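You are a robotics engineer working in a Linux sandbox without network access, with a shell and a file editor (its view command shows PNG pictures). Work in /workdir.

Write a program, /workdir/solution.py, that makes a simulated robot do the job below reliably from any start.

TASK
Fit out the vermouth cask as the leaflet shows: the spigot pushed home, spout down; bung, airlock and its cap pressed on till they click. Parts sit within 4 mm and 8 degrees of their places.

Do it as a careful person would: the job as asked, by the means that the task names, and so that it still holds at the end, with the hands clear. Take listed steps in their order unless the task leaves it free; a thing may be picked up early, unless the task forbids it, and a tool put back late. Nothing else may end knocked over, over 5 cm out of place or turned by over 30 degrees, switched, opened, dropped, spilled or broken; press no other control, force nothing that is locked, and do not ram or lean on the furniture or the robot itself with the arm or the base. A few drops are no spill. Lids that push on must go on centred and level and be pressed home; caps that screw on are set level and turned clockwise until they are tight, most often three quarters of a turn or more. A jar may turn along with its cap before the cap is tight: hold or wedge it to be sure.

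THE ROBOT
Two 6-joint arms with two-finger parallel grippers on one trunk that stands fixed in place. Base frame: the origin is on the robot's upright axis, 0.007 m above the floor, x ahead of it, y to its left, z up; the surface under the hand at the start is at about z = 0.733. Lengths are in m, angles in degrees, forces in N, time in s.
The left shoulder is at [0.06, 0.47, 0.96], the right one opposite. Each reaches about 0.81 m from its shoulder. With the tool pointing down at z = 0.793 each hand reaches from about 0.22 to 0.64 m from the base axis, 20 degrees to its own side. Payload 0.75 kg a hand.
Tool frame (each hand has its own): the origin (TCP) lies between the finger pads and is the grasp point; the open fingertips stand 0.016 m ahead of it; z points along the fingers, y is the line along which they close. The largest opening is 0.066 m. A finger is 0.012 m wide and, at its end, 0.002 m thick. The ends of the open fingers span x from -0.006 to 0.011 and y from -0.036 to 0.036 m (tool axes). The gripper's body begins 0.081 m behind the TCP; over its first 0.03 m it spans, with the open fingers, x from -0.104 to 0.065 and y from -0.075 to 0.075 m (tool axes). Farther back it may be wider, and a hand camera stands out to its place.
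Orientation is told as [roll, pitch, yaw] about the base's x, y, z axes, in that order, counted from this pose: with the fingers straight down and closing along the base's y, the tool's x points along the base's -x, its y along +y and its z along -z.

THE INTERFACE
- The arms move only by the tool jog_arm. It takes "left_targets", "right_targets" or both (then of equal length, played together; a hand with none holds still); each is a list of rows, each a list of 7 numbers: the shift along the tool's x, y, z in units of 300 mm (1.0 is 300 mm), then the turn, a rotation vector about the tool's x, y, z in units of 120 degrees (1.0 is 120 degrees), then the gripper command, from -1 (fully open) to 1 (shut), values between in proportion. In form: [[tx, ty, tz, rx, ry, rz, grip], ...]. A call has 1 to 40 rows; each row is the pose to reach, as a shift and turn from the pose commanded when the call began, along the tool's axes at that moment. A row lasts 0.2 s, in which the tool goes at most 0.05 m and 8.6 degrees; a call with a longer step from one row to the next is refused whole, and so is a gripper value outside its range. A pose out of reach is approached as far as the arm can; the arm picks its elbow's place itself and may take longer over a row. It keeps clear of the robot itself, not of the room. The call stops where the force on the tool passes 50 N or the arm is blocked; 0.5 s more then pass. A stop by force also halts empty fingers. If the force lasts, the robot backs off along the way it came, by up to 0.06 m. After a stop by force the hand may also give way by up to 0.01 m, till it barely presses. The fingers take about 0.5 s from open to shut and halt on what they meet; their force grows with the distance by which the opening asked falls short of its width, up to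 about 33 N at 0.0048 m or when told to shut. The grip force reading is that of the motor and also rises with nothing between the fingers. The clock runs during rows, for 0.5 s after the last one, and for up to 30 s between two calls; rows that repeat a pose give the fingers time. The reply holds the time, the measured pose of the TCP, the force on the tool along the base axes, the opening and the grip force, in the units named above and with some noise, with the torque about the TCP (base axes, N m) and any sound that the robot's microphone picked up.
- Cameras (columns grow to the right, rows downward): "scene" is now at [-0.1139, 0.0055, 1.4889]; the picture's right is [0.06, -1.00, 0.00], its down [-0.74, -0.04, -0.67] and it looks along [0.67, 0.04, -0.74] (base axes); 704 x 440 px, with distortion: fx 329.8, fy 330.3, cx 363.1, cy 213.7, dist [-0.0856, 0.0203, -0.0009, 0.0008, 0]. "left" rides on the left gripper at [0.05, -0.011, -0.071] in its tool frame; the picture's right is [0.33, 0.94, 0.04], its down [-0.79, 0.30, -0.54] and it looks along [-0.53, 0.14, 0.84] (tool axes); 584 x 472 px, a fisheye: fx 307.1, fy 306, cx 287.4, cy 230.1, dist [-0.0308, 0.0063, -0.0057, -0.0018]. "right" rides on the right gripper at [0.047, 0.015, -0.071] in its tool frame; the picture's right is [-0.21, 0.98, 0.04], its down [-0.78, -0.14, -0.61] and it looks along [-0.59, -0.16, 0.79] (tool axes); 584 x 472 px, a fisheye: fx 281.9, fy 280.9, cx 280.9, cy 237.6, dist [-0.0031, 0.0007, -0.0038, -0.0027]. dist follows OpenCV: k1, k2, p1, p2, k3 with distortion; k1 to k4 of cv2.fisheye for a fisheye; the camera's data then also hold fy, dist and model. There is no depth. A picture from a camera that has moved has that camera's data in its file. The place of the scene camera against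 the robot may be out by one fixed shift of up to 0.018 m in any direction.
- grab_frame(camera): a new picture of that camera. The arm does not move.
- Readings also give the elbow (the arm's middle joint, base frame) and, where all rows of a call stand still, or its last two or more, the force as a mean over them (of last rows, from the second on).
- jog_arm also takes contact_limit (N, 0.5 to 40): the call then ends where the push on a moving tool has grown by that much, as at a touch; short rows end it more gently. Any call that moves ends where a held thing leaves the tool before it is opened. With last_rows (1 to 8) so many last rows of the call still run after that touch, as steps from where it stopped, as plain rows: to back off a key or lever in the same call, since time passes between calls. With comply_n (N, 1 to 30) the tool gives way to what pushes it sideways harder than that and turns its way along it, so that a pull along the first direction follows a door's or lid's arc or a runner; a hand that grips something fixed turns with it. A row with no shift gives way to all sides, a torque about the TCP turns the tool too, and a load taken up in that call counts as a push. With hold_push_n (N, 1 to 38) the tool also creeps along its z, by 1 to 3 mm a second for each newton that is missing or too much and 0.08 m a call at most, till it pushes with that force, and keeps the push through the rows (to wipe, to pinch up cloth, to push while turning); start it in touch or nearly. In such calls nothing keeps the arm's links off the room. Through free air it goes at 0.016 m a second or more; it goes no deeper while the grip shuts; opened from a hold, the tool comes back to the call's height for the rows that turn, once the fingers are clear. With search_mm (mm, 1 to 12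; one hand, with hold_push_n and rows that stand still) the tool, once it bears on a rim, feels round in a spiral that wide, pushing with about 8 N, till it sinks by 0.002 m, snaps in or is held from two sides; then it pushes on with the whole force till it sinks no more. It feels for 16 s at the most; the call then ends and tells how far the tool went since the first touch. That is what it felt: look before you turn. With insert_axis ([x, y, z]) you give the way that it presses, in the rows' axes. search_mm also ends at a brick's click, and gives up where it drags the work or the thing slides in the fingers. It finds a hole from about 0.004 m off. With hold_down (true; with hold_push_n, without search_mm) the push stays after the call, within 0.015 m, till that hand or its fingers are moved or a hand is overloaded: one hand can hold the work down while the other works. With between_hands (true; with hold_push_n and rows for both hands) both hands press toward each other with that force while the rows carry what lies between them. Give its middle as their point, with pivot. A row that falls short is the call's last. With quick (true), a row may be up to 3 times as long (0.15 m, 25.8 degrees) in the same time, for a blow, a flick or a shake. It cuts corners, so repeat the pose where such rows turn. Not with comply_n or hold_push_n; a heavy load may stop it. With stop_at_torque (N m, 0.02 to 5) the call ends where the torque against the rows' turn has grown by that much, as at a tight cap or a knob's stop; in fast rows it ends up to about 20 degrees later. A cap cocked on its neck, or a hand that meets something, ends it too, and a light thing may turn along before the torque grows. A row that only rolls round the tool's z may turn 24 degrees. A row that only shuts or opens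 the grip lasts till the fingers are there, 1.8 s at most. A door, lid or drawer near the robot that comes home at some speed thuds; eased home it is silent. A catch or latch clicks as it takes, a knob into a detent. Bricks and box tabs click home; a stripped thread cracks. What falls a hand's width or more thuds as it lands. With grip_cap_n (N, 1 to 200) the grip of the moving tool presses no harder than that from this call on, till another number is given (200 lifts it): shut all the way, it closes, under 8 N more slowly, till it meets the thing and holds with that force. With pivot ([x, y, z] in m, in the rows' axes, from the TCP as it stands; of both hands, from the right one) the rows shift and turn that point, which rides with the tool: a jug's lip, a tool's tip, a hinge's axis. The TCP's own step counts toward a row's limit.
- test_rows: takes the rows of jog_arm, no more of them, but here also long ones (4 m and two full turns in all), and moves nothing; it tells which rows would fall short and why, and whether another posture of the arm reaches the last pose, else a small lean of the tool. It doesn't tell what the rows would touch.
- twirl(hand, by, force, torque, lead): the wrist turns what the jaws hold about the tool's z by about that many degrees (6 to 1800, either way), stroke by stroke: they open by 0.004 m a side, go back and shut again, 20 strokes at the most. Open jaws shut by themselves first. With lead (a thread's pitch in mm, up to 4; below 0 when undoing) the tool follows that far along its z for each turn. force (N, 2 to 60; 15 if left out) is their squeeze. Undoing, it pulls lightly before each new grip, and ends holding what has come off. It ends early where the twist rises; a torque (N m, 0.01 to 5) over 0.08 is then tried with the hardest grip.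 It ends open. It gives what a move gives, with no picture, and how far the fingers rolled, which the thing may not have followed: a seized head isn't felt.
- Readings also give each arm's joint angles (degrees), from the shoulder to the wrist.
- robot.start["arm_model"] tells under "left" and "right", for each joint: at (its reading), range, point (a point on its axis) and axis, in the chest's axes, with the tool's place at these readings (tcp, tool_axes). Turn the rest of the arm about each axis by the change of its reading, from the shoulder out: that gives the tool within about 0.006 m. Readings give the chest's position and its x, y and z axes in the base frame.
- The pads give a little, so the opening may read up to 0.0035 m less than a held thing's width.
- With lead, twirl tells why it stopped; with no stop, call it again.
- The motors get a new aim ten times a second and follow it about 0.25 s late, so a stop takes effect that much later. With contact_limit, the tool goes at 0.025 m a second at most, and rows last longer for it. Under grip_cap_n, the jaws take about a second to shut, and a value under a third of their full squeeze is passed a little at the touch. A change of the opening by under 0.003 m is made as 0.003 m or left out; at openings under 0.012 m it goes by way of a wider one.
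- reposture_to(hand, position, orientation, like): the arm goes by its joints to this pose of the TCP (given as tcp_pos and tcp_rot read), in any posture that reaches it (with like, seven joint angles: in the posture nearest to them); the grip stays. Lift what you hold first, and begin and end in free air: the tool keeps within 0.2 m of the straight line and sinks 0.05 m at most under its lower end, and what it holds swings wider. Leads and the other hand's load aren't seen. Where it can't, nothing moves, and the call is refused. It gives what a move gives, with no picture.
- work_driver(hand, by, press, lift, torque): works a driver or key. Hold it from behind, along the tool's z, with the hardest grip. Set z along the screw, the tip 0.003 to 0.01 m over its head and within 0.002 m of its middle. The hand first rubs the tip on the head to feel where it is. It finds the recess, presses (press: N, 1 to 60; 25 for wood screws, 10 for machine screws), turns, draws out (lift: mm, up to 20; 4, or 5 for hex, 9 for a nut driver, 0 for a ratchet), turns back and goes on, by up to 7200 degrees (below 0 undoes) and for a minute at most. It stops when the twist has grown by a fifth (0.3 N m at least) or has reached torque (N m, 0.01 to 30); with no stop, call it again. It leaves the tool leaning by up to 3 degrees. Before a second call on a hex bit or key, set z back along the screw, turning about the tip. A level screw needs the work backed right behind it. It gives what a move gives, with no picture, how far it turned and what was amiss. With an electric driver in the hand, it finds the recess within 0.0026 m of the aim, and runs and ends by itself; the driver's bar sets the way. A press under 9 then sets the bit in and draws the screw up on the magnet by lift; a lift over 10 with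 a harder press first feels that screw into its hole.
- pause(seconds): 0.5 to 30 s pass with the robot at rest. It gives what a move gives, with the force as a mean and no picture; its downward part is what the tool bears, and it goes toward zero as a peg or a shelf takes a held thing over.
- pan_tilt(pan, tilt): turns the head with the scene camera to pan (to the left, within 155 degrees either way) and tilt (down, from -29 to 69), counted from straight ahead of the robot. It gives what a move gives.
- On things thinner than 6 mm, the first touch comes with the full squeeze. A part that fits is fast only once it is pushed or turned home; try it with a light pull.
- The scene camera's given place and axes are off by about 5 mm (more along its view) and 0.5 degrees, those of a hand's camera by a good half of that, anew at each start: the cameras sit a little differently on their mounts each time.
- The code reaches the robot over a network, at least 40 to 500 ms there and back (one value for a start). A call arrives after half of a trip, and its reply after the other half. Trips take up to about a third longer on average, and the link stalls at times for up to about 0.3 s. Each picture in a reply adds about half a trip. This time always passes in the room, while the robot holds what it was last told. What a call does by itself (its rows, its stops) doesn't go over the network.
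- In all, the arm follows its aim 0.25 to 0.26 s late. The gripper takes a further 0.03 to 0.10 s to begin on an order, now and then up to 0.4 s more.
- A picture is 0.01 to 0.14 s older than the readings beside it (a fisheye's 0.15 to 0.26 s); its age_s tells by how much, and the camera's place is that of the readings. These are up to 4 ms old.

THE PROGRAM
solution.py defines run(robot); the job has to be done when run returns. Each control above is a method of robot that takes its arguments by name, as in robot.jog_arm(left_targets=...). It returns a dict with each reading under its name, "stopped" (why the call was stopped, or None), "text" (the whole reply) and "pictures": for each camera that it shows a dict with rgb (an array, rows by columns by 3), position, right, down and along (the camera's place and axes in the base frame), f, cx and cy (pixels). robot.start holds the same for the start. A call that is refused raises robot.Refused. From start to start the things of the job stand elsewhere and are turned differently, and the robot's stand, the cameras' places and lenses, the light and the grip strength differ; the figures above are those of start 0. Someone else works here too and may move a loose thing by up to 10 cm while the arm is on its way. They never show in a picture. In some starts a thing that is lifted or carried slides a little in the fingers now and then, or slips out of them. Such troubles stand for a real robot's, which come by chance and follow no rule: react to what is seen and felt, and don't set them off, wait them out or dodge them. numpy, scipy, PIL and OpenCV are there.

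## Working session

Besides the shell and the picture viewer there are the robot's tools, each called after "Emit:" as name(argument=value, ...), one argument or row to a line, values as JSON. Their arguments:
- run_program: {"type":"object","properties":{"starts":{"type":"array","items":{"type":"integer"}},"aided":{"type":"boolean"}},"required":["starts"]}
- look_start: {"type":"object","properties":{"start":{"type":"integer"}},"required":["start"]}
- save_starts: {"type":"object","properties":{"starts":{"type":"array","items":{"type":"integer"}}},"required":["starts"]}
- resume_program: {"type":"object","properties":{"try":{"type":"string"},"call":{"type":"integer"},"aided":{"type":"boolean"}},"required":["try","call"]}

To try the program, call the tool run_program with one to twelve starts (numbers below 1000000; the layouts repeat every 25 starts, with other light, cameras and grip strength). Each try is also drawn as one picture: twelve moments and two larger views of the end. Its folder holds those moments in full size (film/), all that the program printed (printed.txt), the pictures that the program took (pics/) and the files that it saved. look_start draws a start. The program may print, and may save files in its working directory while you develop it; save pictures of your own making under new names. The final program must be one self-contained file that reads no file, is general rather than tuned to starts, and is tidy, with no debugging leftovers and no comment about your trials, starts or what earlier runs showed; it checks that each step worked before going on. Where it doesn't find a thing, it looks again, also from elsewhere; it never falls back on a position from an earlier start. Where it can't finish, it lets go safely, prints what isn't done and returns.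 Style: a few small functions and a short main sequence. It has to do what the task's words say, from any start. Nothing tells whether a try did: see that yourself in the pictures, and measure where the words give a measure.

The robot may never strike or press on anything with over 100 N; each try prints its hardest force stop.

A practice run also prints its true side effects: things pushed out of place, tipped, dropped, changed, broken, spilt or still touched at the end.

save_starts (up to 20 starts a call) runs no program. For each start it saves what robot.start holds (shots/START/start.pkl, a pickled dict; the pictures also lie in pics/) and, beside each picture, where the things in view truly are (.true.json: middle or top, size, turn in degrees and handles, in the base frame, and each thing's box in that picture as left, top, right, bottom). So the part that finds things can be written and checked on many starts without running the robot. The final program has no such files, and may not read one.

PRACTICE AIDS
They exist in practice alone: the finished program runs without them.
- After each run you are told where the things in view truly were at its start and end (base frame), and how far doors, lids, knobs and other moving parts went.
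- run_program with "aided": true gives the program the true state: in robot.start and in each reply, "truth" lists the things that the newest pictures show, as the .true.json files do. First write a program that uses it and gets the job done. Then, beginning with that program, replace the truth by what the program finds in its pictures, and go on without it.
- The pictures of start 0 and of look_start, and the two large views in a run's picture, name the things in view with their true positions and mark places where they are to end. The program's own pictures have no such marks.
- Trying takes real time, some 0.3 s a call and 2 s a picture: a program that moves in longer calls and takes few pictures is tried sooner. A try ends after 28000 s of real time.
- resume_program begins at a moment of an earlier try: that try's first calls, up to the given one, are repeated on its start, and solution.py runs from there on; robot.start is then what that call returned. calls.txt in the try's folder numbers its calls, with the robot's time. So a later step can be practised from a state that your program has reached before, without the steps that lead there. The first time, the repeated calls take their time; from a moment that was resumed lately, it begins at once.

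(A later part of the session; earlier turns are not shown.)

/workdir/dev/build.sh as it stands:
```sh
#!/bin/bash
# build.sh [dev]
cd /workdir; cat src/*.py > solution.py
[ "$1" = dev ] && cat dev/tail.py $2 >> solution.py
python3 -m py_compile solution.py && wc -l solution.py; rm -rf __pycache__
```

View /workdir/runs/076_start1036/film.png

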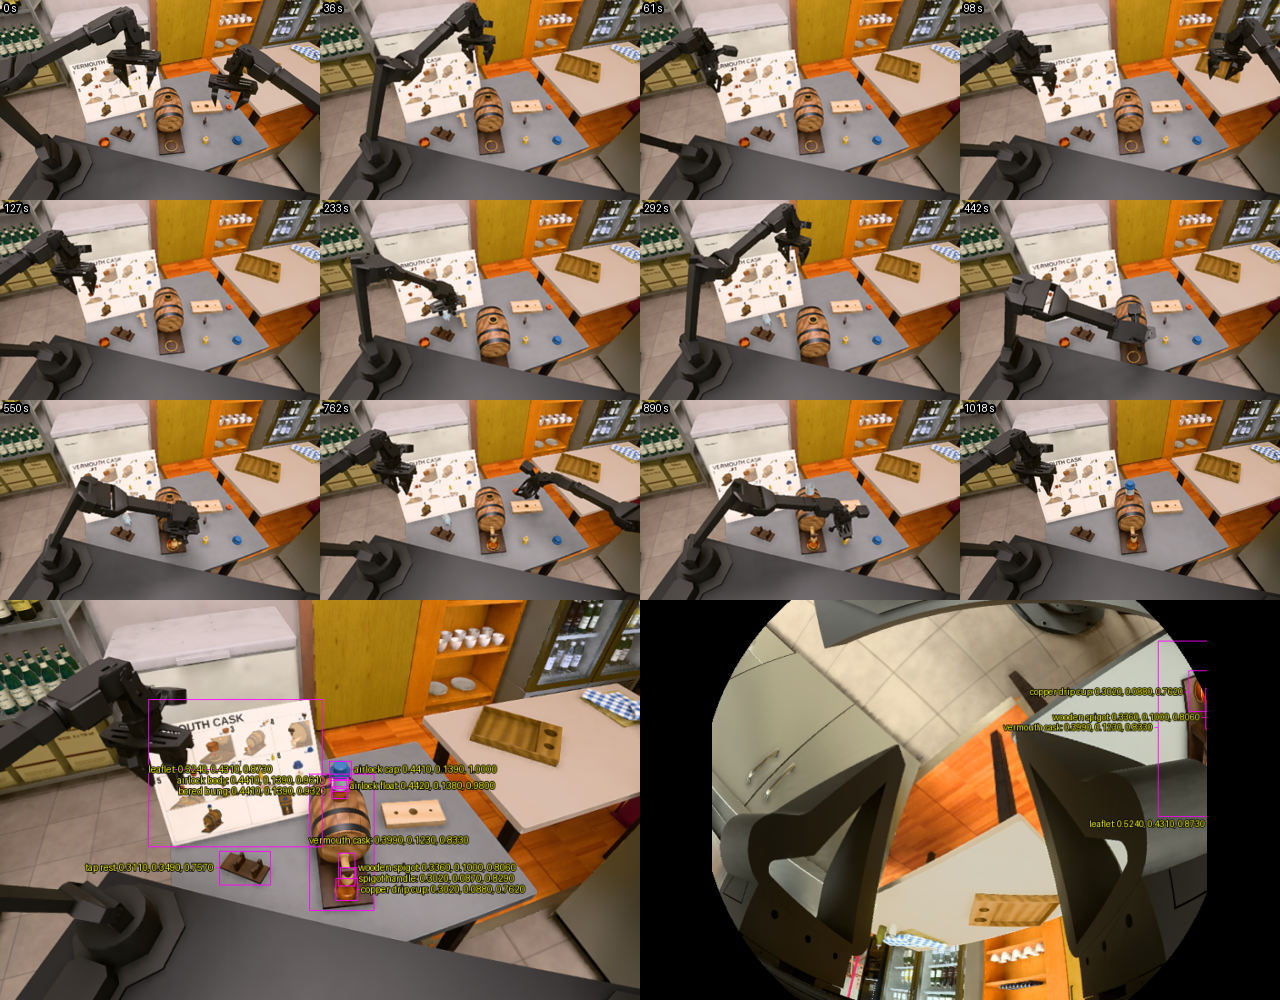

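```bash
cd /workdir; cat src/10_geometry.py src/20_shapes.py src/40_vision.py
```

```text
"""Fit out the vermouth cask: drip cup, spigot, handle, bung, airlock, float and cap.

The hand cameras survey the table, which also calibrates both arms. Each part is then
found by its outline, carried (by way of the table where it must change hands or grip),
fitted and checked by sight. Lengths are in mm, angles in radians, forces in N; poses
are 4 x 4 matrices in the base frame unless their name says otherwise.
"""
import re
from contextlib import suppress
from copy import copy
from dataclasses import dataclass, replace
from itertools import combinations, product

import cv2
import numpy as np
from numpy.linalg import inv, norm
from scipy import ndimage, sparse
from scipy.spatial import ConvexHull
from scipy.spatial.transform import Rotation

DEG = np.pi / 180
X, Y, Z = np.eye(3)
DICE = np.random.default_rng(0)


class Setback(Exception):
    """A step did not come out as planned."""


# ---------------------------------------------------------------------------- geometry

def pose(shift=(0, 0, 0), turn=(0, 0, 0)):
    """Rigid transforms from shifts and rotation vectors."""
    shift, turn = np.broadcast_arrays(np.asarray(shift, float), np.asarray(turn, float))
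    out = np.tile(np.eye(4), shift.shape[:-1] + (1, 1))
    matrices = Rotation.from_rotvec(turn.reshape(-1, 3).copy()).as_matrix()
    out[..., :3, :3] = matrices.reshape(turn.shape + (3,))
    out[..., :3, 3] = shift
    return out


def spin(axis, angles):
    return pose(turn=np.multiply.outer(angles, axis))


def nudge(six):
    return pose(six[..., :3], six[..., 3:])


def twist(transform):
    """The shift and rotation vector of transforms, as six numbers each."""
    shift = transform[..., :3, 3]
    turn = Rotation.from_matrix(transform[..., :3, :3].reshape(-1, 3, 3)).as_rotvec()
    return np.concatenate([shift, turn.reshape(shift.shape)], -1)


def apply(transform, points):
    """Every one of the points under every one of the transforms."""
    points = np.asarray(points, float)
    if points.ndim == 1:
        return transform[..., :3, :3] @ points + transform[..., :3, 3]
    return points @ np.swapaxes(transform[..., :3, :3], -1, -2) + transform[..., None, :3, 3]


def unit(vectors):
    return vectors / (norm(vectors, axis=-1, keepdims=True) + 1e-12)


def skew(vectors):
    return np.cross(np.eye(3), vectors[..., None, :])


def overhang(points, edges):
    """How far points lie outside the edges of a convex area, seen from above."""
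    return (points[..., :2] @ edges[:, :2].T + edges[:, 2]).max(-1)


def glide(start, end, step):
    """Poses along the straight way from start to end, at most step apart."""
    way = twist(inv(start) @ end)
    count = int(max(norm(way[:3]), 150 * norm(way[3:])) / step) + 1
    return start @ nudge(np.linspace(0, way, count + 1)[1:])


# ------------------------------------------------------------------------------ shapes

def lathe(*profile, axis=Z, at=(0, 0, 0)):
    """Corners of a convex turned solid, from (radius, height) pairs."""
    around = apply(spin(axis, np.arange(24) * 15 * DEG), np.roll(axis, 1))
    return np.concatenate([radius * around + height * axis for radius, height in profile]) + at


def box(*spans):
    return np.array(list(product(*spans)), float)


def rounded(corners, radius):
    """A box with its edges rounded off."""
    ball = apply(spin(Z, np.arange(15, 360, 30) * DEG), apply(spin(Y, np.arange(15, 180, 30) * DEG), 1.035 * Z)).reshape(-1, 3)
    return corners.mean(0) + np.sign(ball) * (np.ptp(corners, axis=0) / 2 - radius) + radius * ball


class Shape:
    """A union of convex solids, which looks alike in so many turns about its z axis.

    Solids given as clear do not hide what lies behind them; mouth is the radius of an opening in the top."""

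    def __init__(self, *solids, clear=(), turns=1, mouth=0):
        self.turns, self.alike, self.mouth = turns, spin(Z, np.arange(turns) * 2 * np.pi / turns), mouth
        self.corners = np.concatenate([*solids, *clear])
        self.middle = (self.corners.min(0) + self.corners.max(0)) / 2
        self.radius = norm(self.corners - self.middle, axis=1).max()
        self.solids, edges = [], []
        for corners in (*solids, *clear):
            hull, middle = ConvexHull(corners), corners.mean(0)
            radius = norm(corners - middle, axis=1).max()
            self.solids.append((middle, radius, np.unique(hull.equations.round(4), axis=0)))
            for face, corner in np.argwhere(hull.neighbors > np.arange(len(hull.neighbors))[:, None]):
                normals = hull.equations[[face, hull.neighbors[face, corner]], :3]
                start, end = corners[np.delete(hull.simplices[face], corner)]
                if normals[0] @ normals[1] < .9999:
                    count = int(norm(end - start) / np.clip(radius / 9, 3, 8)) + 1
                    edges += [(start + (end - start) * (k + .5) / count, unit(end - start), *normals)
                              for k in range(count)]
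        self.opaque, self.edges = self.solids[:len(solids)], np.swapaxes(edges, 0, 1)
        points = DICE.uniform(self.corners.min(0), self.corners.max(0), (int(60 * self.radius), 3))
        self.inside = points[Thing('', self, np.eye(4)).distance(points) < 0]


@dataclass(eq=False)
class Thing:
    name: str
    shape: Shape
    pose: np.ndarray
    scale: float = 1
    snapped: bool = False

    def place(self, points):
        return apply(self.pose, np.asarray(points) * self.scale)

    def local(self, points):
        return apply(inv(self.pose), points) / self.scale

    @property
    def middle(self):
        return self.place(self.shape.middle)

    def distance(self, points, far=60):
        """How far points lie outside the thing, up to far."""
        points = self.local(points)
        out = np.full(points.shape[:-1], float(far))
        close = norm(points - self.shape.middle, axis=-1) < self.shape.radius + far
        points, gaps = points[close], out[close]
        for middle, radius, planes in self.shape.solids:
            near = norm(points - middle, axis=1) - radius < gaps
            gaps[near] = np.minimum(gaps[near], (planes[:, :3] @ points[near].T + planes[:, 3:]).max(0) * self.scale)
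        out[close] = gaps
        return out

    def hides(self, eye, points, margin):
        """Which of the points the thing, grown by margin, hides from the eye."""
        eye = self.local(eye)
        rays, hidden = self.local(points) - eye, np.zeros(len(points), bool)
        directions = unit(rays)
        for middle, radius, planes in self.shape.opaque:
            near = ~hidden & (norm(middle - eye) ** 2 - (directions @ (middle - eye)) ** 2 < (radius + margin) ** 2)
            if near.any():
                rate = planes[:, :3] @ rays[near].T + 1e-9
                share = (margin - planes[:, :3] @ eye - planes[:, 3])[:, None] / rate
                hidden[near] = np.where(rate < 0, share, 0).max(0) < np.where(rate > 0, share, 1).min(0)
        return hidden

    def outline(self, eye):
        """Points and directions of the edges that show from the eye."""
        points, along, first, second = self.shape.edges
        to_eye = unit(self.local(eye) - points)
        facing = np.sort([(first * to_eye).sum(1), (second * to_eye).sum(1)], axis=0)
        shown = (facing[1] > 0) & ((facing[0] < 0) | ((first * second).sum(1) < .85))
        at_top = points + to_eye * (self.shape.corners[:, 2].max() - points[:, 2:]) / np.maximum(to_eye[:, 2:], 1e-6)
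        covered = shown & (norm(at_top[:, :2], axis=1) >= self.shape.mouth)
        shown[covered] = ~self.hides(eye, self.place(points[covered]), -.15)
        return self.place(points[shown]), along[shown] @ self.pose[:3, :3].T


def staves(*profile):
    return lathe(*profile, axis=X, at=110.7 * Z)


def disc(radius, height, **place):
    return lathe((radius, height - .1), (radius, height), **place)


ROUND = 360
HOOPS = [(71.4, 34.9), (70, 48.1), (65.4, 75.9), (61.7, 92.8)]
BOARD = box((-184.8, 84.6), (-59.7, 59.7), (.5, 10))
CASK = Shape(staves((71.4, -34.9), (72.1, 0), (71.4, 34.9)),
             *[staves(*np.multiply(HOOPS[k:k + 2], (1, end))) for k in range(3) for end in (1, -1)],
             *[box((54.2 * end, 69.6 * end), (-55, 55), (10, 62)) for end in (1, -1)],
             BOARD, lathe((19.1, 175), (19.1, 195)),
             clear=[disc(13.8, 195.1), disc(25, 15.8, at=-150 * X), disc(29, 15.5, at=-150 * X)])
BLOCK = Shape(box((-85, 85), (-40, 40), (0, 22)), turns=2)
REST = Shape(box((-60, 60), (-25, 25), (0, 7.3)),
             *[box(x, y, (7.3, top)) for x in ((-15.8, -8.2), (36.3, 43.9))
               for y, top in (((-20, 20), 31.2), ((-20, -11), 40.3), ((11, 20), 40.3))])
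LEAFLET = Shape(np.r_[box((-212, 212), (0, 1), [4]), box((-212, 212), (153, 154), [268])],
                box((-212, 212), (1, 120), (0, 3)))
CUP = Shape(lathe((21.4, 0), (25.9, 26.2)), clear=[disc(20, 4.1)], turns=ROUND, mouth=24)
SPIGOT = Shape(lathe((8.3, 0), (9.3, 25.4)), lathe((12.4, 25.4), (12.4, 33.4)), lathe((9.5, 33.4), (9.5, 80)),
               lathe((13.5, -10.6), (13.5, 14.2), axis=X, at=83.4 * Z), lathe((6.5, -10), (5, -29.6), axis=X, at=83.4 * Z),
               clear=[disc(6.8, 14.3, axis=X, at=83.4 * Z)])
HANDLE = Shape(lathe((5.1, 0), (5.1, 17.3)), lathe((8.8, 17.3), (8.8, 22.2)),
               rounded(box((-4.1, 4.1), (-16.8, 16.8), (22.5, 39.5)), 2.4), turns=2)
BUNG = Shape(lathe((11, 0), (12.2, 12)), lathe((17, 12), (17, 26)), clear=[disc(6, 26.1)], turns=ROUND)
AIRLOCK = Shape(lathe((3.8, 0), (3.8, 16.5)), lathe((3.8, 15.5), (19, 23.5), (19, 66)), turns=ROUND)
FLOAT = Shape(lathe((12.5, 0), (12.5, 31.5), (4.4, 36.5)), lathe((4.4, 35.5), (4.4, 51.2)), turns=ROUND)
CAP = Shape(lathe((22.4, 0), (22.4, 10)), lathe((15.8, 10), (15.8, 25.4)), turns=ROUND)
PLATFORM = Thing('platform', Shape(box((-300, 178), (-620, 620), (0, 838))), np.eye(4))
UNSEEN = Thing('unseen', Shape(box((180, 1e3), (-1e3, 1e3), (0, 980)), box((560, 1e3), (-1e3, 1e3), (0, 1040))), np.eye(4))
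TABLE = Shape(box((0, 1e3), (-1e3, 1e3), (-50, 0)))


# ------------------------------------------------------------------------------ vision

class View:
    """A picture from a hand camera."""

    def __init__(self, arm, picture):
        self.arm, self.picture, self.stated = arm, picture, camera_pose(picture)
        self.reading, self.width = arm.reading, arm.width
        self.locate()

    def camera_for(self, errors):
        """Where the camera was, given errors of the arm's base, its joints and the camera's mount."""
        base, joints, mount = np.moveaxis(errors, -2, 0)
        tool = chain(pose(self.arm.shoulder) @ nudge(base), self.reading + joints)[-1]
        return tool @ inv(self.arm.stated_at(self.reading)) @ self.stated @ nudge(mount)

    def locate(self):
        """Work out from the arm's calibration where the camera and the fingers were."""
        self.camera = self.camera_for(self.arm.errors)
        self.eye, self.tool = self.camera[:3, 3], self.camera @ inv(self.arm.mount)
        self.screens = [Thing('finger', shape, self.tool @ pose(side * self.width / 2 * Y))
                        for side, shape in FINGERS.items()]

    def bend(self, angles):
        return np.polyval([*self.picture['dist'][::-1], 1], np.minimum(angles ** 2, 1.7))

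    def project(self, points):
        x, y, z = np.moveaxis(apply(inv(self.camera), points), -1, 0)
        off_axis, lens = np.hypot(x, y) + 1e-9, self.picture
        angles = np.arctan2(off_axis, z)
        stretch = angles * self.bend(angles) / off_axis
        return np.stack([lens['cx'] + lens['f'] * stretch * x, lens['cy'] + lens['fy'] * stretch * y], -1)

    def rays(self, pixels):
        """Directions, in the camera's axes, in which pixels look."""
        lens = self.picture
        flat = (pixels - [lens['cx'], lens['cy']]) / [lens['f'], lens['fy']]
        angles = bent = norm(flat, axis=1, keepdims=True)
        for _ in range(10):
            angles = bent / self.bend(angles)
        return np.c_[np.sin(angles) * unit(flat), np.cos(angles)]

    def sees(self, points, screens=(), margin=1.5):
        """Which points are in the picture, and behind neither the fingers nor the screens."""
        half = np.array(self.picture['rgb'].shape[1::-1]) / 2
        spread = np.abs(self.project(points) - half)
        seen = (spread < half - 4).all(1) & (norm(spread, axis=1) < .82 * norm(half))
        for thing in (*self.screens, *screens):
            seen[seen] = ~thing.hides(self.eye, points[seen], margin)
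        return seen


def sample(image, pixels):
    """Values of an image at a two-dimensional array of pixels."""
    return cv2.remap(image, pixels.astype(np.float32), None, cv2.INTER_LINEAR, borderMode=cv2.BORDER_REPLICATE)


SCAN = np.arange(-16, 17)
WIDE, ROUGH, FINE = [(4, 8), (3, 6), (2, 6)], [(1.2, 8), (.9, 5)], [(.5, 3), (0, 2)]


def scan_edges(thing, view, screens, axes, grain=0):
    """Contrast across the thing's expected edges, and how these move with its pose and scale."""
    points, along = thing.outline(view.eye)
    seen = view.sees(points, [other for other in screens if other.name not in (thing.name, 'table')])
    if seen.sum() < 8:
        return np.zeros((0, len(SCAN))), np.zeros((0, 7))
    points, along = points[seen], along[seen]
    pixels = view.project(points)
    slope = (view.project(points[:, None] + .1 * np.eye(3)) - pixels[:, None]) * 10
    stride = max(1, grain * view.picture['f'] / norm(points - view.eye, axis=1).mean())
    tangent = stride * unit(np.einsum('ni,nij->nj', along, slope))
    normal = tangent[:, ::-1] * [1, -1]
    line = pixels[:, None] + SCAN[:, None] * normal[:, None]
    image = cv2.GaussianBlur(view.picture['rgb'], (0, 0), .5 * stride - .4).astype(np.float32)
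    strip = np.array([sample(image, line + aside * tangent[:, None]) for aside in (-1.5, 0, 1.5)])
    across = norm(np.gradient(strip.mean(0), axis=1), axis=2)
    aslant = norm(strip[2] - strip[0], axis=2) / 3
    contrast = across ** 3 / (across ** 2 + (2 * aslant) ** 2 + 1e-3) / (3 + .03 * strip.mean((0, 2, 3))[:, None])
    push, lever = np.einsum('nij,nj->ni', slope, normal) / stride ** 2, points - axes[:3, 3]
    return contrast, np.c_[push @ axes[:3, :3], np.cross(lever, push) @ axes[:3, :3], ((points - thing.pose[:3, 3]) * push).sum(1)]


def pick_edges(contrast, expected, window):
    """Place (in pixels) and weight of the likeliest edge on each scan line."""
    before, here, after = contrast[:, :-2], contrast[:, 1:-1], contrast[:, 2:]
    places = SCAN[1:-1] + np.clip((after - before) / (4 * here - 2 * (before + after) + 1e-6), -.5, .5)
    likely = here ** 2 / (1 + here ** 2) * (here >= np.maximum(before, after))
    likely = likely / (1 + ((places.T - expected).T / window) ** 2) ** 2
    best = np.arange(len(here)), (likely * here ** .25).argmax(1)
    return places[best], likely[best]


def fit(thing, views, screens, freedom, axes=None, passes=ROUGH + FINE):
    """Move a thing onto the edges in the views; returns the share of its outline that is met.

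    freedom is how far it may be off: shifts and turns (degrees) in the given axes, then scale."""
    axes = pose(thing.pose[:3, 3]) if axes is None else axes
    doubt = np.resize([*freedom, 0], 7) * [1, 1, 1, DEG, DEG, DEG, 1] + 1e-7
    total = np.zeros(7)
    for grain, window in passes:
        contrast, slope = map(np.concatenate, zip(*[scan_edges(thing, view, screens, axes, grain) for view in views]))
        step = np.zeros(7)
        for _ in range(4):
            places, weights = pick_edges(contrast, slope @ step, window)
            weighted = slope.T * weights / (3 * window ** 2)
            step = np.linalg.solve(weighted @ slope + np.diag(doubt ** -2), weighted @ places - total / doubt ** 2)
        total += step
        thing.pose = axes @ nudge(step[:6]) @ inv(axes) @ thing.pose
        thing.scale *= 1 + step[6]
    return weights.sum() / (len(weights) + 12)


def search(thing, views, screens, freedom, axes=None, tries=10):
    """Fit a thing from its expected pose and from others around that; returns the best share met, and its pose."""
    axes = pose(thing.middle) if axes is None else axes
    doubt, options = np.multiply(freedom, [1, 1, 1, DEG, DEG, DEG]) + 1e-7, []
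    for index in range(tries):
        option = replace(thing, pose=axes @ nudge(DICE.normal(0, doubt) * (index > 1)) @ inv(axes) @ thing.pose)
        met = fit(option, views, screens, freedom, axes, ROUGH + FINE if index else FINE * 2)
        option.pose = nearest_alike(option.pose, thing)
        surprise = norm(twist(inv(axes) @ option.pose @ inv(thing.pose) @ axes) / (doubt + 1e-3))
        options.append((met - .015 * surprise, met, option.pose))
    return max(options, key=lambda option: option[0])[1:]


def unless_clearly(usual, unusual):
    """The result of the usual search, unless that of the other is clearly better."""
    return usual if usual[0] > .85 * unusual[0] else unusual
```

```bash
cd /workdir; cat src/45_calibration.py src/50_finding.py
```

```text
# ------------------------------------------------------------------------- calibration

ARM_DOUBT = np.repeat([3, .3 * DEG, .5 * DEG, 3 * DEG, 3, .4 * DEG], 3)


def landmarks(view):
    """Camera rays and descriptors of the picture's distinctive spots."""
    grey = cv2.cvtColor(view.picture['rgb'], cv2.COLOR_RGB2GRAY)
    spots, marks = cv2.SIFT_create(1500, contrastThreshold=.015).detectAndCompute(grey, None)
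    rays = view.rays(np.array([spot.pt for spot in spots]) - .25)
    seen = view.sees(apply(view.camera, 300 * rays), margin=2.5)
    return rays[seen], np.sqrt(marks / marks.sum(1, keepdims=True))[seen]


def pair_up(views, spots, tolerance):
    """Indices of the spots that look alike in two views and whose rays about meet."""
    ours, theirs = (rays @ view.camera[:3, :3].T for view, (rays, _) in zip(views, spots))
    baseline = unit(views[1].eye - views[0].eye)
    parallax = np.arccos(theirs @ baseline) - np.arccos(ours @ baseline)[:, None]
    meeting = (np.abs(unit(np.cross(baseline, ours)) @ theirs.T) < tolerance) & (-tolerance < parallax) & (parallax < 1)
    alike = spots[0][1] @ spots[1][1].T * meeting
    second, best = np.partition(alike, -2, axis=1)[:, -2:].T
    partner = alike.argmax(1)
    good = np.flatnonzero((best >= alike.max(0)[partner]) & (1 - best < np.minimum(.08, .5 * (1 - second))))
    return np.c_[good, partner[good]]


def track(views, tolerance):
    """Sightings of the spots that several views share: view number, spot number and ray."""
    spots = [landmarks(view) for view in views]
    starts = np.cumsum([0] + [len(rays) for rays, _ in spots])
    links = np.concatenate([pair_up((views[a], views[b]), (spots[a], spots[b]), tolerance) + starts[[a, b]]
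                            for a, b in combinations(range(len(views)), 2)])
    graph = sparse.coo_matrix((np.ones(len(links)), links.T), shape=(starts[-1],) * 2)
    labels = sparse.csgraph.connected_components(graph, directed=False)[1]
    kept = np.bincount(labels)[labels] > 1
    return (np.repeat(np.arange(len(views)), np.diff(starts))[kept], np.unique(labels[kept], return_inverse=True)[1],
            np.concatenate([rays for rays, _ in spots])[kept])


def blocks(matrices, columns):
    return sparse.bsr_matrix((matrices, columns, np.arange(len(columns) + 1))).tocsr()


def triangulate(views, sightings, window):
    """For each sighting: the eye, the ray, the way from the eye to the spot, and a weight."""
    seer, spot, rays = sightings
    cameras = np.array([view.camera for view in views])[seer]
    eyes, rays = cameras[:, :3, 3], np.einsum('nij,nj->ni', cameras[:, :3, :3], rays)
    across = np.eye(3) - rays[:, :, None] * rays[:, None]
    weights, ranges = np.ones(len(rays)), np.full(len(rays), 1500.)
    for _ in range(4):
        pull = (across + 1e-6 * np.eye(3)) * ((weights / ranges) ** 2)[:, None, None]
        firmness, moment = np.zeros((spot.max() + 1, 3, 3)), np.zeros((spot.max() + 1, 3, 1))
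        np.add.at(firmness, spot, pull)
        np.add.at(moment, spot, pull @ (eyes + rays * ranges[:, None])[..., None])
        ways = np.linalg.solve(firmness, moment)[spot, :, 0] - eyes
        ranges = norm(ways, axis=1)
        misses = norm(unit(ways) - rays, axis=1)
        used, weights = weights, 1 / (1 + (misses / window) ** 2 + (120 / ranges) ** 6)
    return eyes, rays, ways, used


def sighting_equations(views, sightings, slopes, window):
    """Normal equations, in the arms' errors, for making the rays to each spot meet."""
    eyes, rays, ways, weights = triangulate(views, sightings, window)
    (seer, spot, _), ranges, used = sightings, norm(ways, axis=1), 2 * weights / window
    lean = (np.eye(3) - unit(ways)[:, :, None] * unit(ways)[:, None]) * (used / ranges)[:, None, None]
    by_camera = np.concatenate([-lean, lean @ skew(eyes) + skew(rays) * used[:, None, None]], 2)
    by_error = (by_camera @ slopes[seer]).reshape(3 * len(rays), -1)
    by_error = np.c_[by_error, ((rays - unit(ways)) * used[:, None]).ravel()]
    firmness = np.tile(1e-9 * np.eye(3), (spot.max() + 1, 1, 1))
    np.add.at(firmness, spot, lean @ lean)
    shared = blocks(lean, spot).T @ by_error
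    return by_error.T @ by_error - shared.T @ (blocks(inv(firmness), np.arange(len(firmness))) @ shared)


def edge_equations(views, thing, screens, slopes, window):
    """Normal equations, in the arms' errors, for meeting the edges of a thing that stands level."""
    system = np.diag(np.r_[np.array([50, 50, 50, 1e-6, 1e-6, .1, .1]) ** -2, np.zeros(slopes.shape[2] + 1)])
    for view, slope in zip(views, slopes):
        contrast, by_thing = scan_edges(thing, view, screens, np.eye(4))
        places, weights = pick_edges(contrast, 0, window)
        rows = np.c_[by_thing, -by_thing[:, :6] @ slope, places]
        system += rows.T * weights @ rows / 2
    return system[7:, 7:] - system[7:, :7] @ np.linalg.solve(system[:7, :7], system[:7, 7:])


def calibrate(arms, views, windows, things=()):
    """Find the arms' errors from spots in the room and the edges of known things; returns the spots."""
    sightings, count = track(views, 2 * windows[0]), len(ARM_DOUBT)
    for window in windows:
        slopes = np.zeros((len(views), 6, 2 * count))
        for view, slope in zip(views, slopes):
            varied = view.camera_for(view.arm.errors + 1e-6 * np.eye(count).reshape(count, -1, 6))
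            slope[:, arms.index(view.arm) * count + np.arange(count)] = twist(varied @ inv(view.camera)).T * 1e6
        system = sighting_equations(views, sightings, slopes, window)
        system += sum(edge_equations(views, thing, things, slopes, 600 * window) for thing in things)
        errors, trust = np.ravel([arm.errors for arm in arms]), np.tile(ARM_DOUBT, 2) ** -2
        step = np.linalg.solve(system[:-1, :-1] + np.diag(trust), system[:-1, -1] - trust * errors)
        for arm, change in zip(arms, step.reshape(2, -1, 6)):
            arm.errors += change
        for view in views:
            view.locate()
        for thing in things:
            fit(thing, views, things, (5, 5, 5, 0, 0, 1, .01), passes=FINE[:1])
    eyes, _, ways, weights = triangulate(views, sightings, window)
    return (eyes + ways)[weights > .8]


# ----------------------------------------------------------------------- finding things

CELL, LEVELS, CORNER = 3, 19, np.array([130, -580, 0])
PLAN = CORNER + CELL * np.moveaxis(np.mgrid[:222, :414, :1], 0, -1)[:, :, 0]
COLOURS = {  # red less green, green less blue, and red, as shares of the table's grey: means, then spreads
    'table': ((0, 0, 1), (.015, .02, .12)),
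    'shade': ((.02, .03, .7), (.025, .035, .2)),
    'wood': ((.16, .23, 1.25), (.07, .1, .22)),
    'dark': ((.14, .09, .5), (.045, .06, .22)),
    'red': ((.47, .19, 1.05), (.15, .12, .3)),
    'yellow': ((.16, .55, 1.15), (.08, .18, .25)),
    'blue': ((-.26, -.36, .43), (.1, .13, .25)),
    'clear': ((-.09, .01, 1.05), (.035, .045, .18)),
}


def commonest(pixels):
    pixels = DICE.choice(pixels, 500)
    traits = np.log(pixels) @ [[1, 0, .1], [-1, 1, 0], [0, -1, 0]]
    alike = norm(traits[:, None] - traits, axis=2) < .03
    return np.median(pixels[alike[alike.sum(1).argmax()]], axis=0)


def colour_shares(plan):
    """For each pixel of a picture scaled to the table's grey, the likelihood of each colour, and of any but grey."""
    traits = plan @ np.float32([[1, 0, 1], [-1, 1, 0], [0, -1, 0]])
    odds = np.stack([(1 + (((traits - mean) / spread) ** 2).sum(-1) / 8) ** -5.5 / spread.prod()
                     for mean, spread in np.float32(list(COLOURS.values()))], -1)
    return np.dstack([odds, odds[..., 2:].sum(-1)]) / odds.sum(-1, keepdims=True)


class Chart:
    """How well the views agree on each colour, for the cells of the space just above the table."""

    def __init__(self, views, level, screens):
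        self.corner = CORNER + level * Z
        sums = np.zeros((LEVELS, *PLAN.shape[:2], len(COLOURS) + 2), np.float32)
        for view in views:
            coarse = PLAN[1::3, 1::3] + level * Z
            seen = view.sees(coarse.reshape(-1, 3), screens, 2).reshape(coarse.shape[:2]).repeat(3, 0).repeat(3, 1)
            plan = sample(view.picture['rgb'], view.project(PLAN + level * Z)) + np.float32(3)
            core = seen & (np.abs(PLAN - [400, 60, 0]) < [190, 370, 1]).all(-1)
            if core.sum() < 2000:
                continue
            votes = np.log(.06 + colour_shares(plan / commonest(plan[core])))
            votes = np.dstack([votes, np.ones_like(plan[..., 0])]) * seen[..., None]
            row, column, height = (view.eye - self.corner) / CELL
            for index in range(LEVELS):
                towards_eye = cv2.getRotationMatrix2D((column, row), 0, 1 - index / height)
                sums[index] += cv2.warpAffine(votes, towards_eye, PLAN.shape[1::-1])
        self.cells = {colour: np.exp((sums[..., index] - .8) / (sums[..., -1] + .3)).transpose(1, 2, 0)
                      for index, colour in enumerate([*COLOURS, 'any'])}

    def at(self, colour, points):
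        index = np.clip(np.rint((points - self.corner) / CELL).astype(int), 0, np.array(self.cells[colour].shape) - 1)
        return self.cells[colour][tuple(np.moveaxis(index, -1, 0))]

    def find_table(self, cask):
        """The edges of the grey area around the cask; what lies beyond them is faded out."""
        labels = ndimage.label(ndimage.binary_opening(self.cells['table'][..., 0] > .22, iterations=3))[0]
        near = labels[norm((PLAN - cask.middle)[..., :2], axis=-1) < 250]
        edges = ConvexHull(PLAN[np.isin(labels, near[near > 0]), :2]).equations
        for cells in self.cells.values():
            cells *= np.interp(overhang(PLAN, edges), (-20, 40), (1, 0))[..., None]
        return edges

    def erase(self, thing):
        near = norm((PLAN - thing.middle)[..., :2], axis=-1) < 1.1 * thing.shape.radius + 10
        outside = thing.distance(PLAN[near][:, None] + np.outer(self.corner[2] + CELL * np.arange(LEVELS), Z), 5) > 4
        for cells in self.cells.values():
            cells[near] *= outside

    def guesses(self, thing, cells, stance, count):
        """The poses in which the thing, in this stance, best fills a blob in the cells."""
        inside, reach = apply(stance, thing.shape.inside * thing.scale) / CELL, int(thing.shape.radius * thing.scale / CELL) + 4
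        flat = cells @ np.histogram(inside[:, 2], np.arange(LEVELS + 1) - .5, density=True)[0].astype(np.float32)
        turns, fills = spin(Z, np.linspace(0, 2 * np.pi, 2 * reach, endpoint=False)), []
        for turn in turns:
            body = np.histogram2d(*apply(turn, inside).T[:2], np.arange(-reach, reach + 2) - .5)[0]
            ring = ndimage.maximum_filter(body > 0, 7) ^ ndimage.binary_dilation(body)
            fills.append(cv2.filter2D(flat, -1, body / body.sum() - ring / ring.sum()))
        fills, found = np.array(fills), []
        for _ in range(count):
            turn, row, column = np.unravel_index(fills.argmax(), fills.shape)
            near = norm(PLAN - PLAN[row, column], axis=2) < thing.shape.radius
            for way in (turn, turn - reach):
                place = PLAN[near][fills[way, near].argmax()] + self.corner * Z
                found.append(pose(place) @ turns[way] @ stance)
            fills[:, near] = -1
        return found


def stances(thing, slack=.01):
    """Poses that lay a thing over the origin, on each of the faces on which it can rest."""
    alike, found = thing.shape.alike, []
    corners = (thing.shape.corners - thing.shape.inside.mean(0) * [len(alike) == 1, 0, 1]) * thing.scale
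    normals, offsets = np.hsplit(ConvexHull(corners).equations, [3])
    stable = (normals @ (-normals * offsets).T + offsets).max(0) < slack
    for down in normals[stable][np.argsort(-offsets[stable, 0])]:
        if all((apply(alike, -down) @ other[2, :3]).max() < .94 for other in found):
            turn = pose(turn=Rotation.align_vectors([-Z, X], [down, (3, 2, 1)], [1, 1e-6])[0].as_rotvec())
            laid = apply(turn, thing.shape.corners * thing.scale)
            found.append(pose(-laid.min(0) - np.ptp(laid, axis=0) * [.5, .5, 0]) @ turn)
    return found


def best_views(thing, views, screens, count=5):
    """The views that show most of a thing, largest and least washed out."""
    points = thing.place(thing.shape.inside[:20])

    def merit(view):
        darkness = 255 - sample(view.picture['rgb'], view.project(points[None])).min(2).mean()
        return view.sees(points, screens).mean() * min(darkness, 30) / norm(view.eye - thing.middle)

    return sorted(views, key=merit)[-count:]


def best_fit(options, views, screens, freedom, least):
    """Of some rough guesses at a large thing, the one that can be fitted best."""
    scores = [fit(option, views, screens, freedom, passes=WIDE + ROUGH + FINE) for option in options]
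    if max(scores) < least:
        raise Setback(f'the {options[0].name} was not found')
    return options[np.argmax(scores)]


def find_leaflet(spots, views, cask):
    """The leaflet is the leaning plane that holds most of the landmarks."""
    level = cask.pose[2, 3]
    spots = spots[(np.abs(spots - [650, 100, level + 150]) < [400, 700, 140]).all(1) & (cask.distance(spots) > 10)]
    turns = pose(level * Z) @ spin(Z, np.arange(-180, 0) * DEG)
    across, back, up = np.moveaxis(apply(inv(turns), spots), -1, 0)
    feet = back - up * np.tan(30 * DEG)
    counts = np.array([np.histogram(row, np.arange(0, 1200, 8))[0] for row in feet])
    turn, foot = np.unravel_index(counts.argmax(), counts.shape)
    middle = np.percentile(across[turn, feet[turn] // 8 == foot], [10, 90]).mean()
    options = [Thing('leaflet', LEAFLET, turns[turn] @ pose((middle + aside, 8 * foot + 6, 0))) for aside in range(-90, 91, 30)]
    return best_fit(options, views, [cask], (50, 50, 0, 0, 0, 2, .1), least=.25)


def find_cask(views):
    """The cask is found by the brown patch of its board on the table, and then by its outline."""
    board, chart = Thing('board', Shape(BOARD), np.eye(4)), Chart(views, 740, [PLATFORM])
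    brown = chart.cells['dark'] + chart.cells['red'] > chart.cells['table'] + chart.cells['shade'] + .05
    grey = np.cumsum(chart.cells['table'][..., 1:2] > .3, axis=1)
    guesses = chart.guesses(board, brown & (0 < grey) & (grey < grey[:, -1:]), pose(-board.middle * X), 3)
    options = [Thing('cask', CASK, guess @ pose(ahead * X)) for guess, ahead in product(guesses, range(-60, 61, 30))]
    return best_fit(options, views, [PLATFORM], (20, 20, 10, 0, 0, 10, .06), least=.45)


def free_share(thing, screens):
    """The share of a thing that lies in none of the others."""
    inside = thing.place(thing.shape.inside)
    return np.all([other.distance(inside, 1) > -2 for other in screens if other.name != thing.name], axis=0).mean()


def search_lying(thing, views, screens, level, freedom):
    """Search for a thing on the table, where it mostly lies flat but may lean on something."""
    leaning = search(thing, views, screens, freedom)
    flat = replace(thing, pose=leaning[1])
    ups = np.concatenate([apply(flat.shape.alike, stance[2, :3]) for stance in stances(flat)]) @ flat.pose[:3, :3].T
    flat.pose = pose(flat.middle, np.cross(ups[ups[:, 2].argmax()], Z)) @ pose(-flat.middle) @ flat.pose
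    flat.pose[2, 3] += level - flat.place(flat.shape.corners)[:, 2].min()
    met, place = search(flat, views, screens, (3, 3, 1, 0, 0, 3), tries=6)
    return unless_clearly((met * free_share(flat, screens) ** 3, place), leaning)


def best_stance(thing, views, screens, level):
    """The pose in which a thing was found, unless it fits there better when it lies in some other way."""
    spots = pose(thing.middle * [1, 1, 0] + level * Z) @ spin(Z, AROUND[::2])
    options = [copy(thing)] + [replace(thing, pose=spot @ stance) for spot, stance in product(spots, stances(thing))]
    scores = [fit(option, views, screens, (4, 4, 1, 1, 1, 15), pose(option.middle)) for option in options]
    return options[np.argmax(scores)].pose if max(scores) > max(.45, scores[0] + .05) else thing.pose


def search_held(thing, view, screens):
    """Search for a thing in the hand, where it mostly stays put but may slide, swivel or roll."""
    x, _, z = thing.pose[:3, 2] @ view.tool[:3, :3]
    axes, roll = view.tool @ pose(PINCH, np.arctan2(x, z) * Y), 8 if thing.shape.turns == 1 else 1
    return unless_clearly(search(thing, [view], screens, (1, 1.5, 1.2, 1.2, 1.5, roll ** .5), axes, 8),
                          search(thing, [view], screens, (4, 1.5, 4, 1.5, 8, roll), axes, 30))


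def find(thing, colour, chart, views, screens):
    """Search for a thing wherever colour and outline speak most for it."""
    tilt = 6 * (thing.name in PARTS)
    guesses = [guess for stance, hue in product(stances(thing, 1), (colour, 'any'))
               for guess in chart.guesses(thing, chart.cells[hue], stance, 5)]

    def support(option):
        return free_share(option, screens) * chart.at(colour, option.place(thing.shape.inside)).mean() ** .5

    def likelihood(option):
        met = fit(option, best_views(option, views, screens), screens, (5, 5, 2.5, tilt, tilt, 15), pose(option.middle))
        return met * support(option)

    best = max((replace(thing, pose=guess) for guess in [*guesses, thing.pose]), key=likelihood)
    met, best.pose = search_lying(best, best_views(best, views, screens), screens, chart.corner[2], (3, 3, 2, tilt, tilt, 6))
    return met * min(1, 2.2 * support(best)), best.pose
```

```bash
cd /workdir/dev; ./build.sh; cp ../solution.py /tmp/solution_077.py
```

```text
1571 solution.py
```

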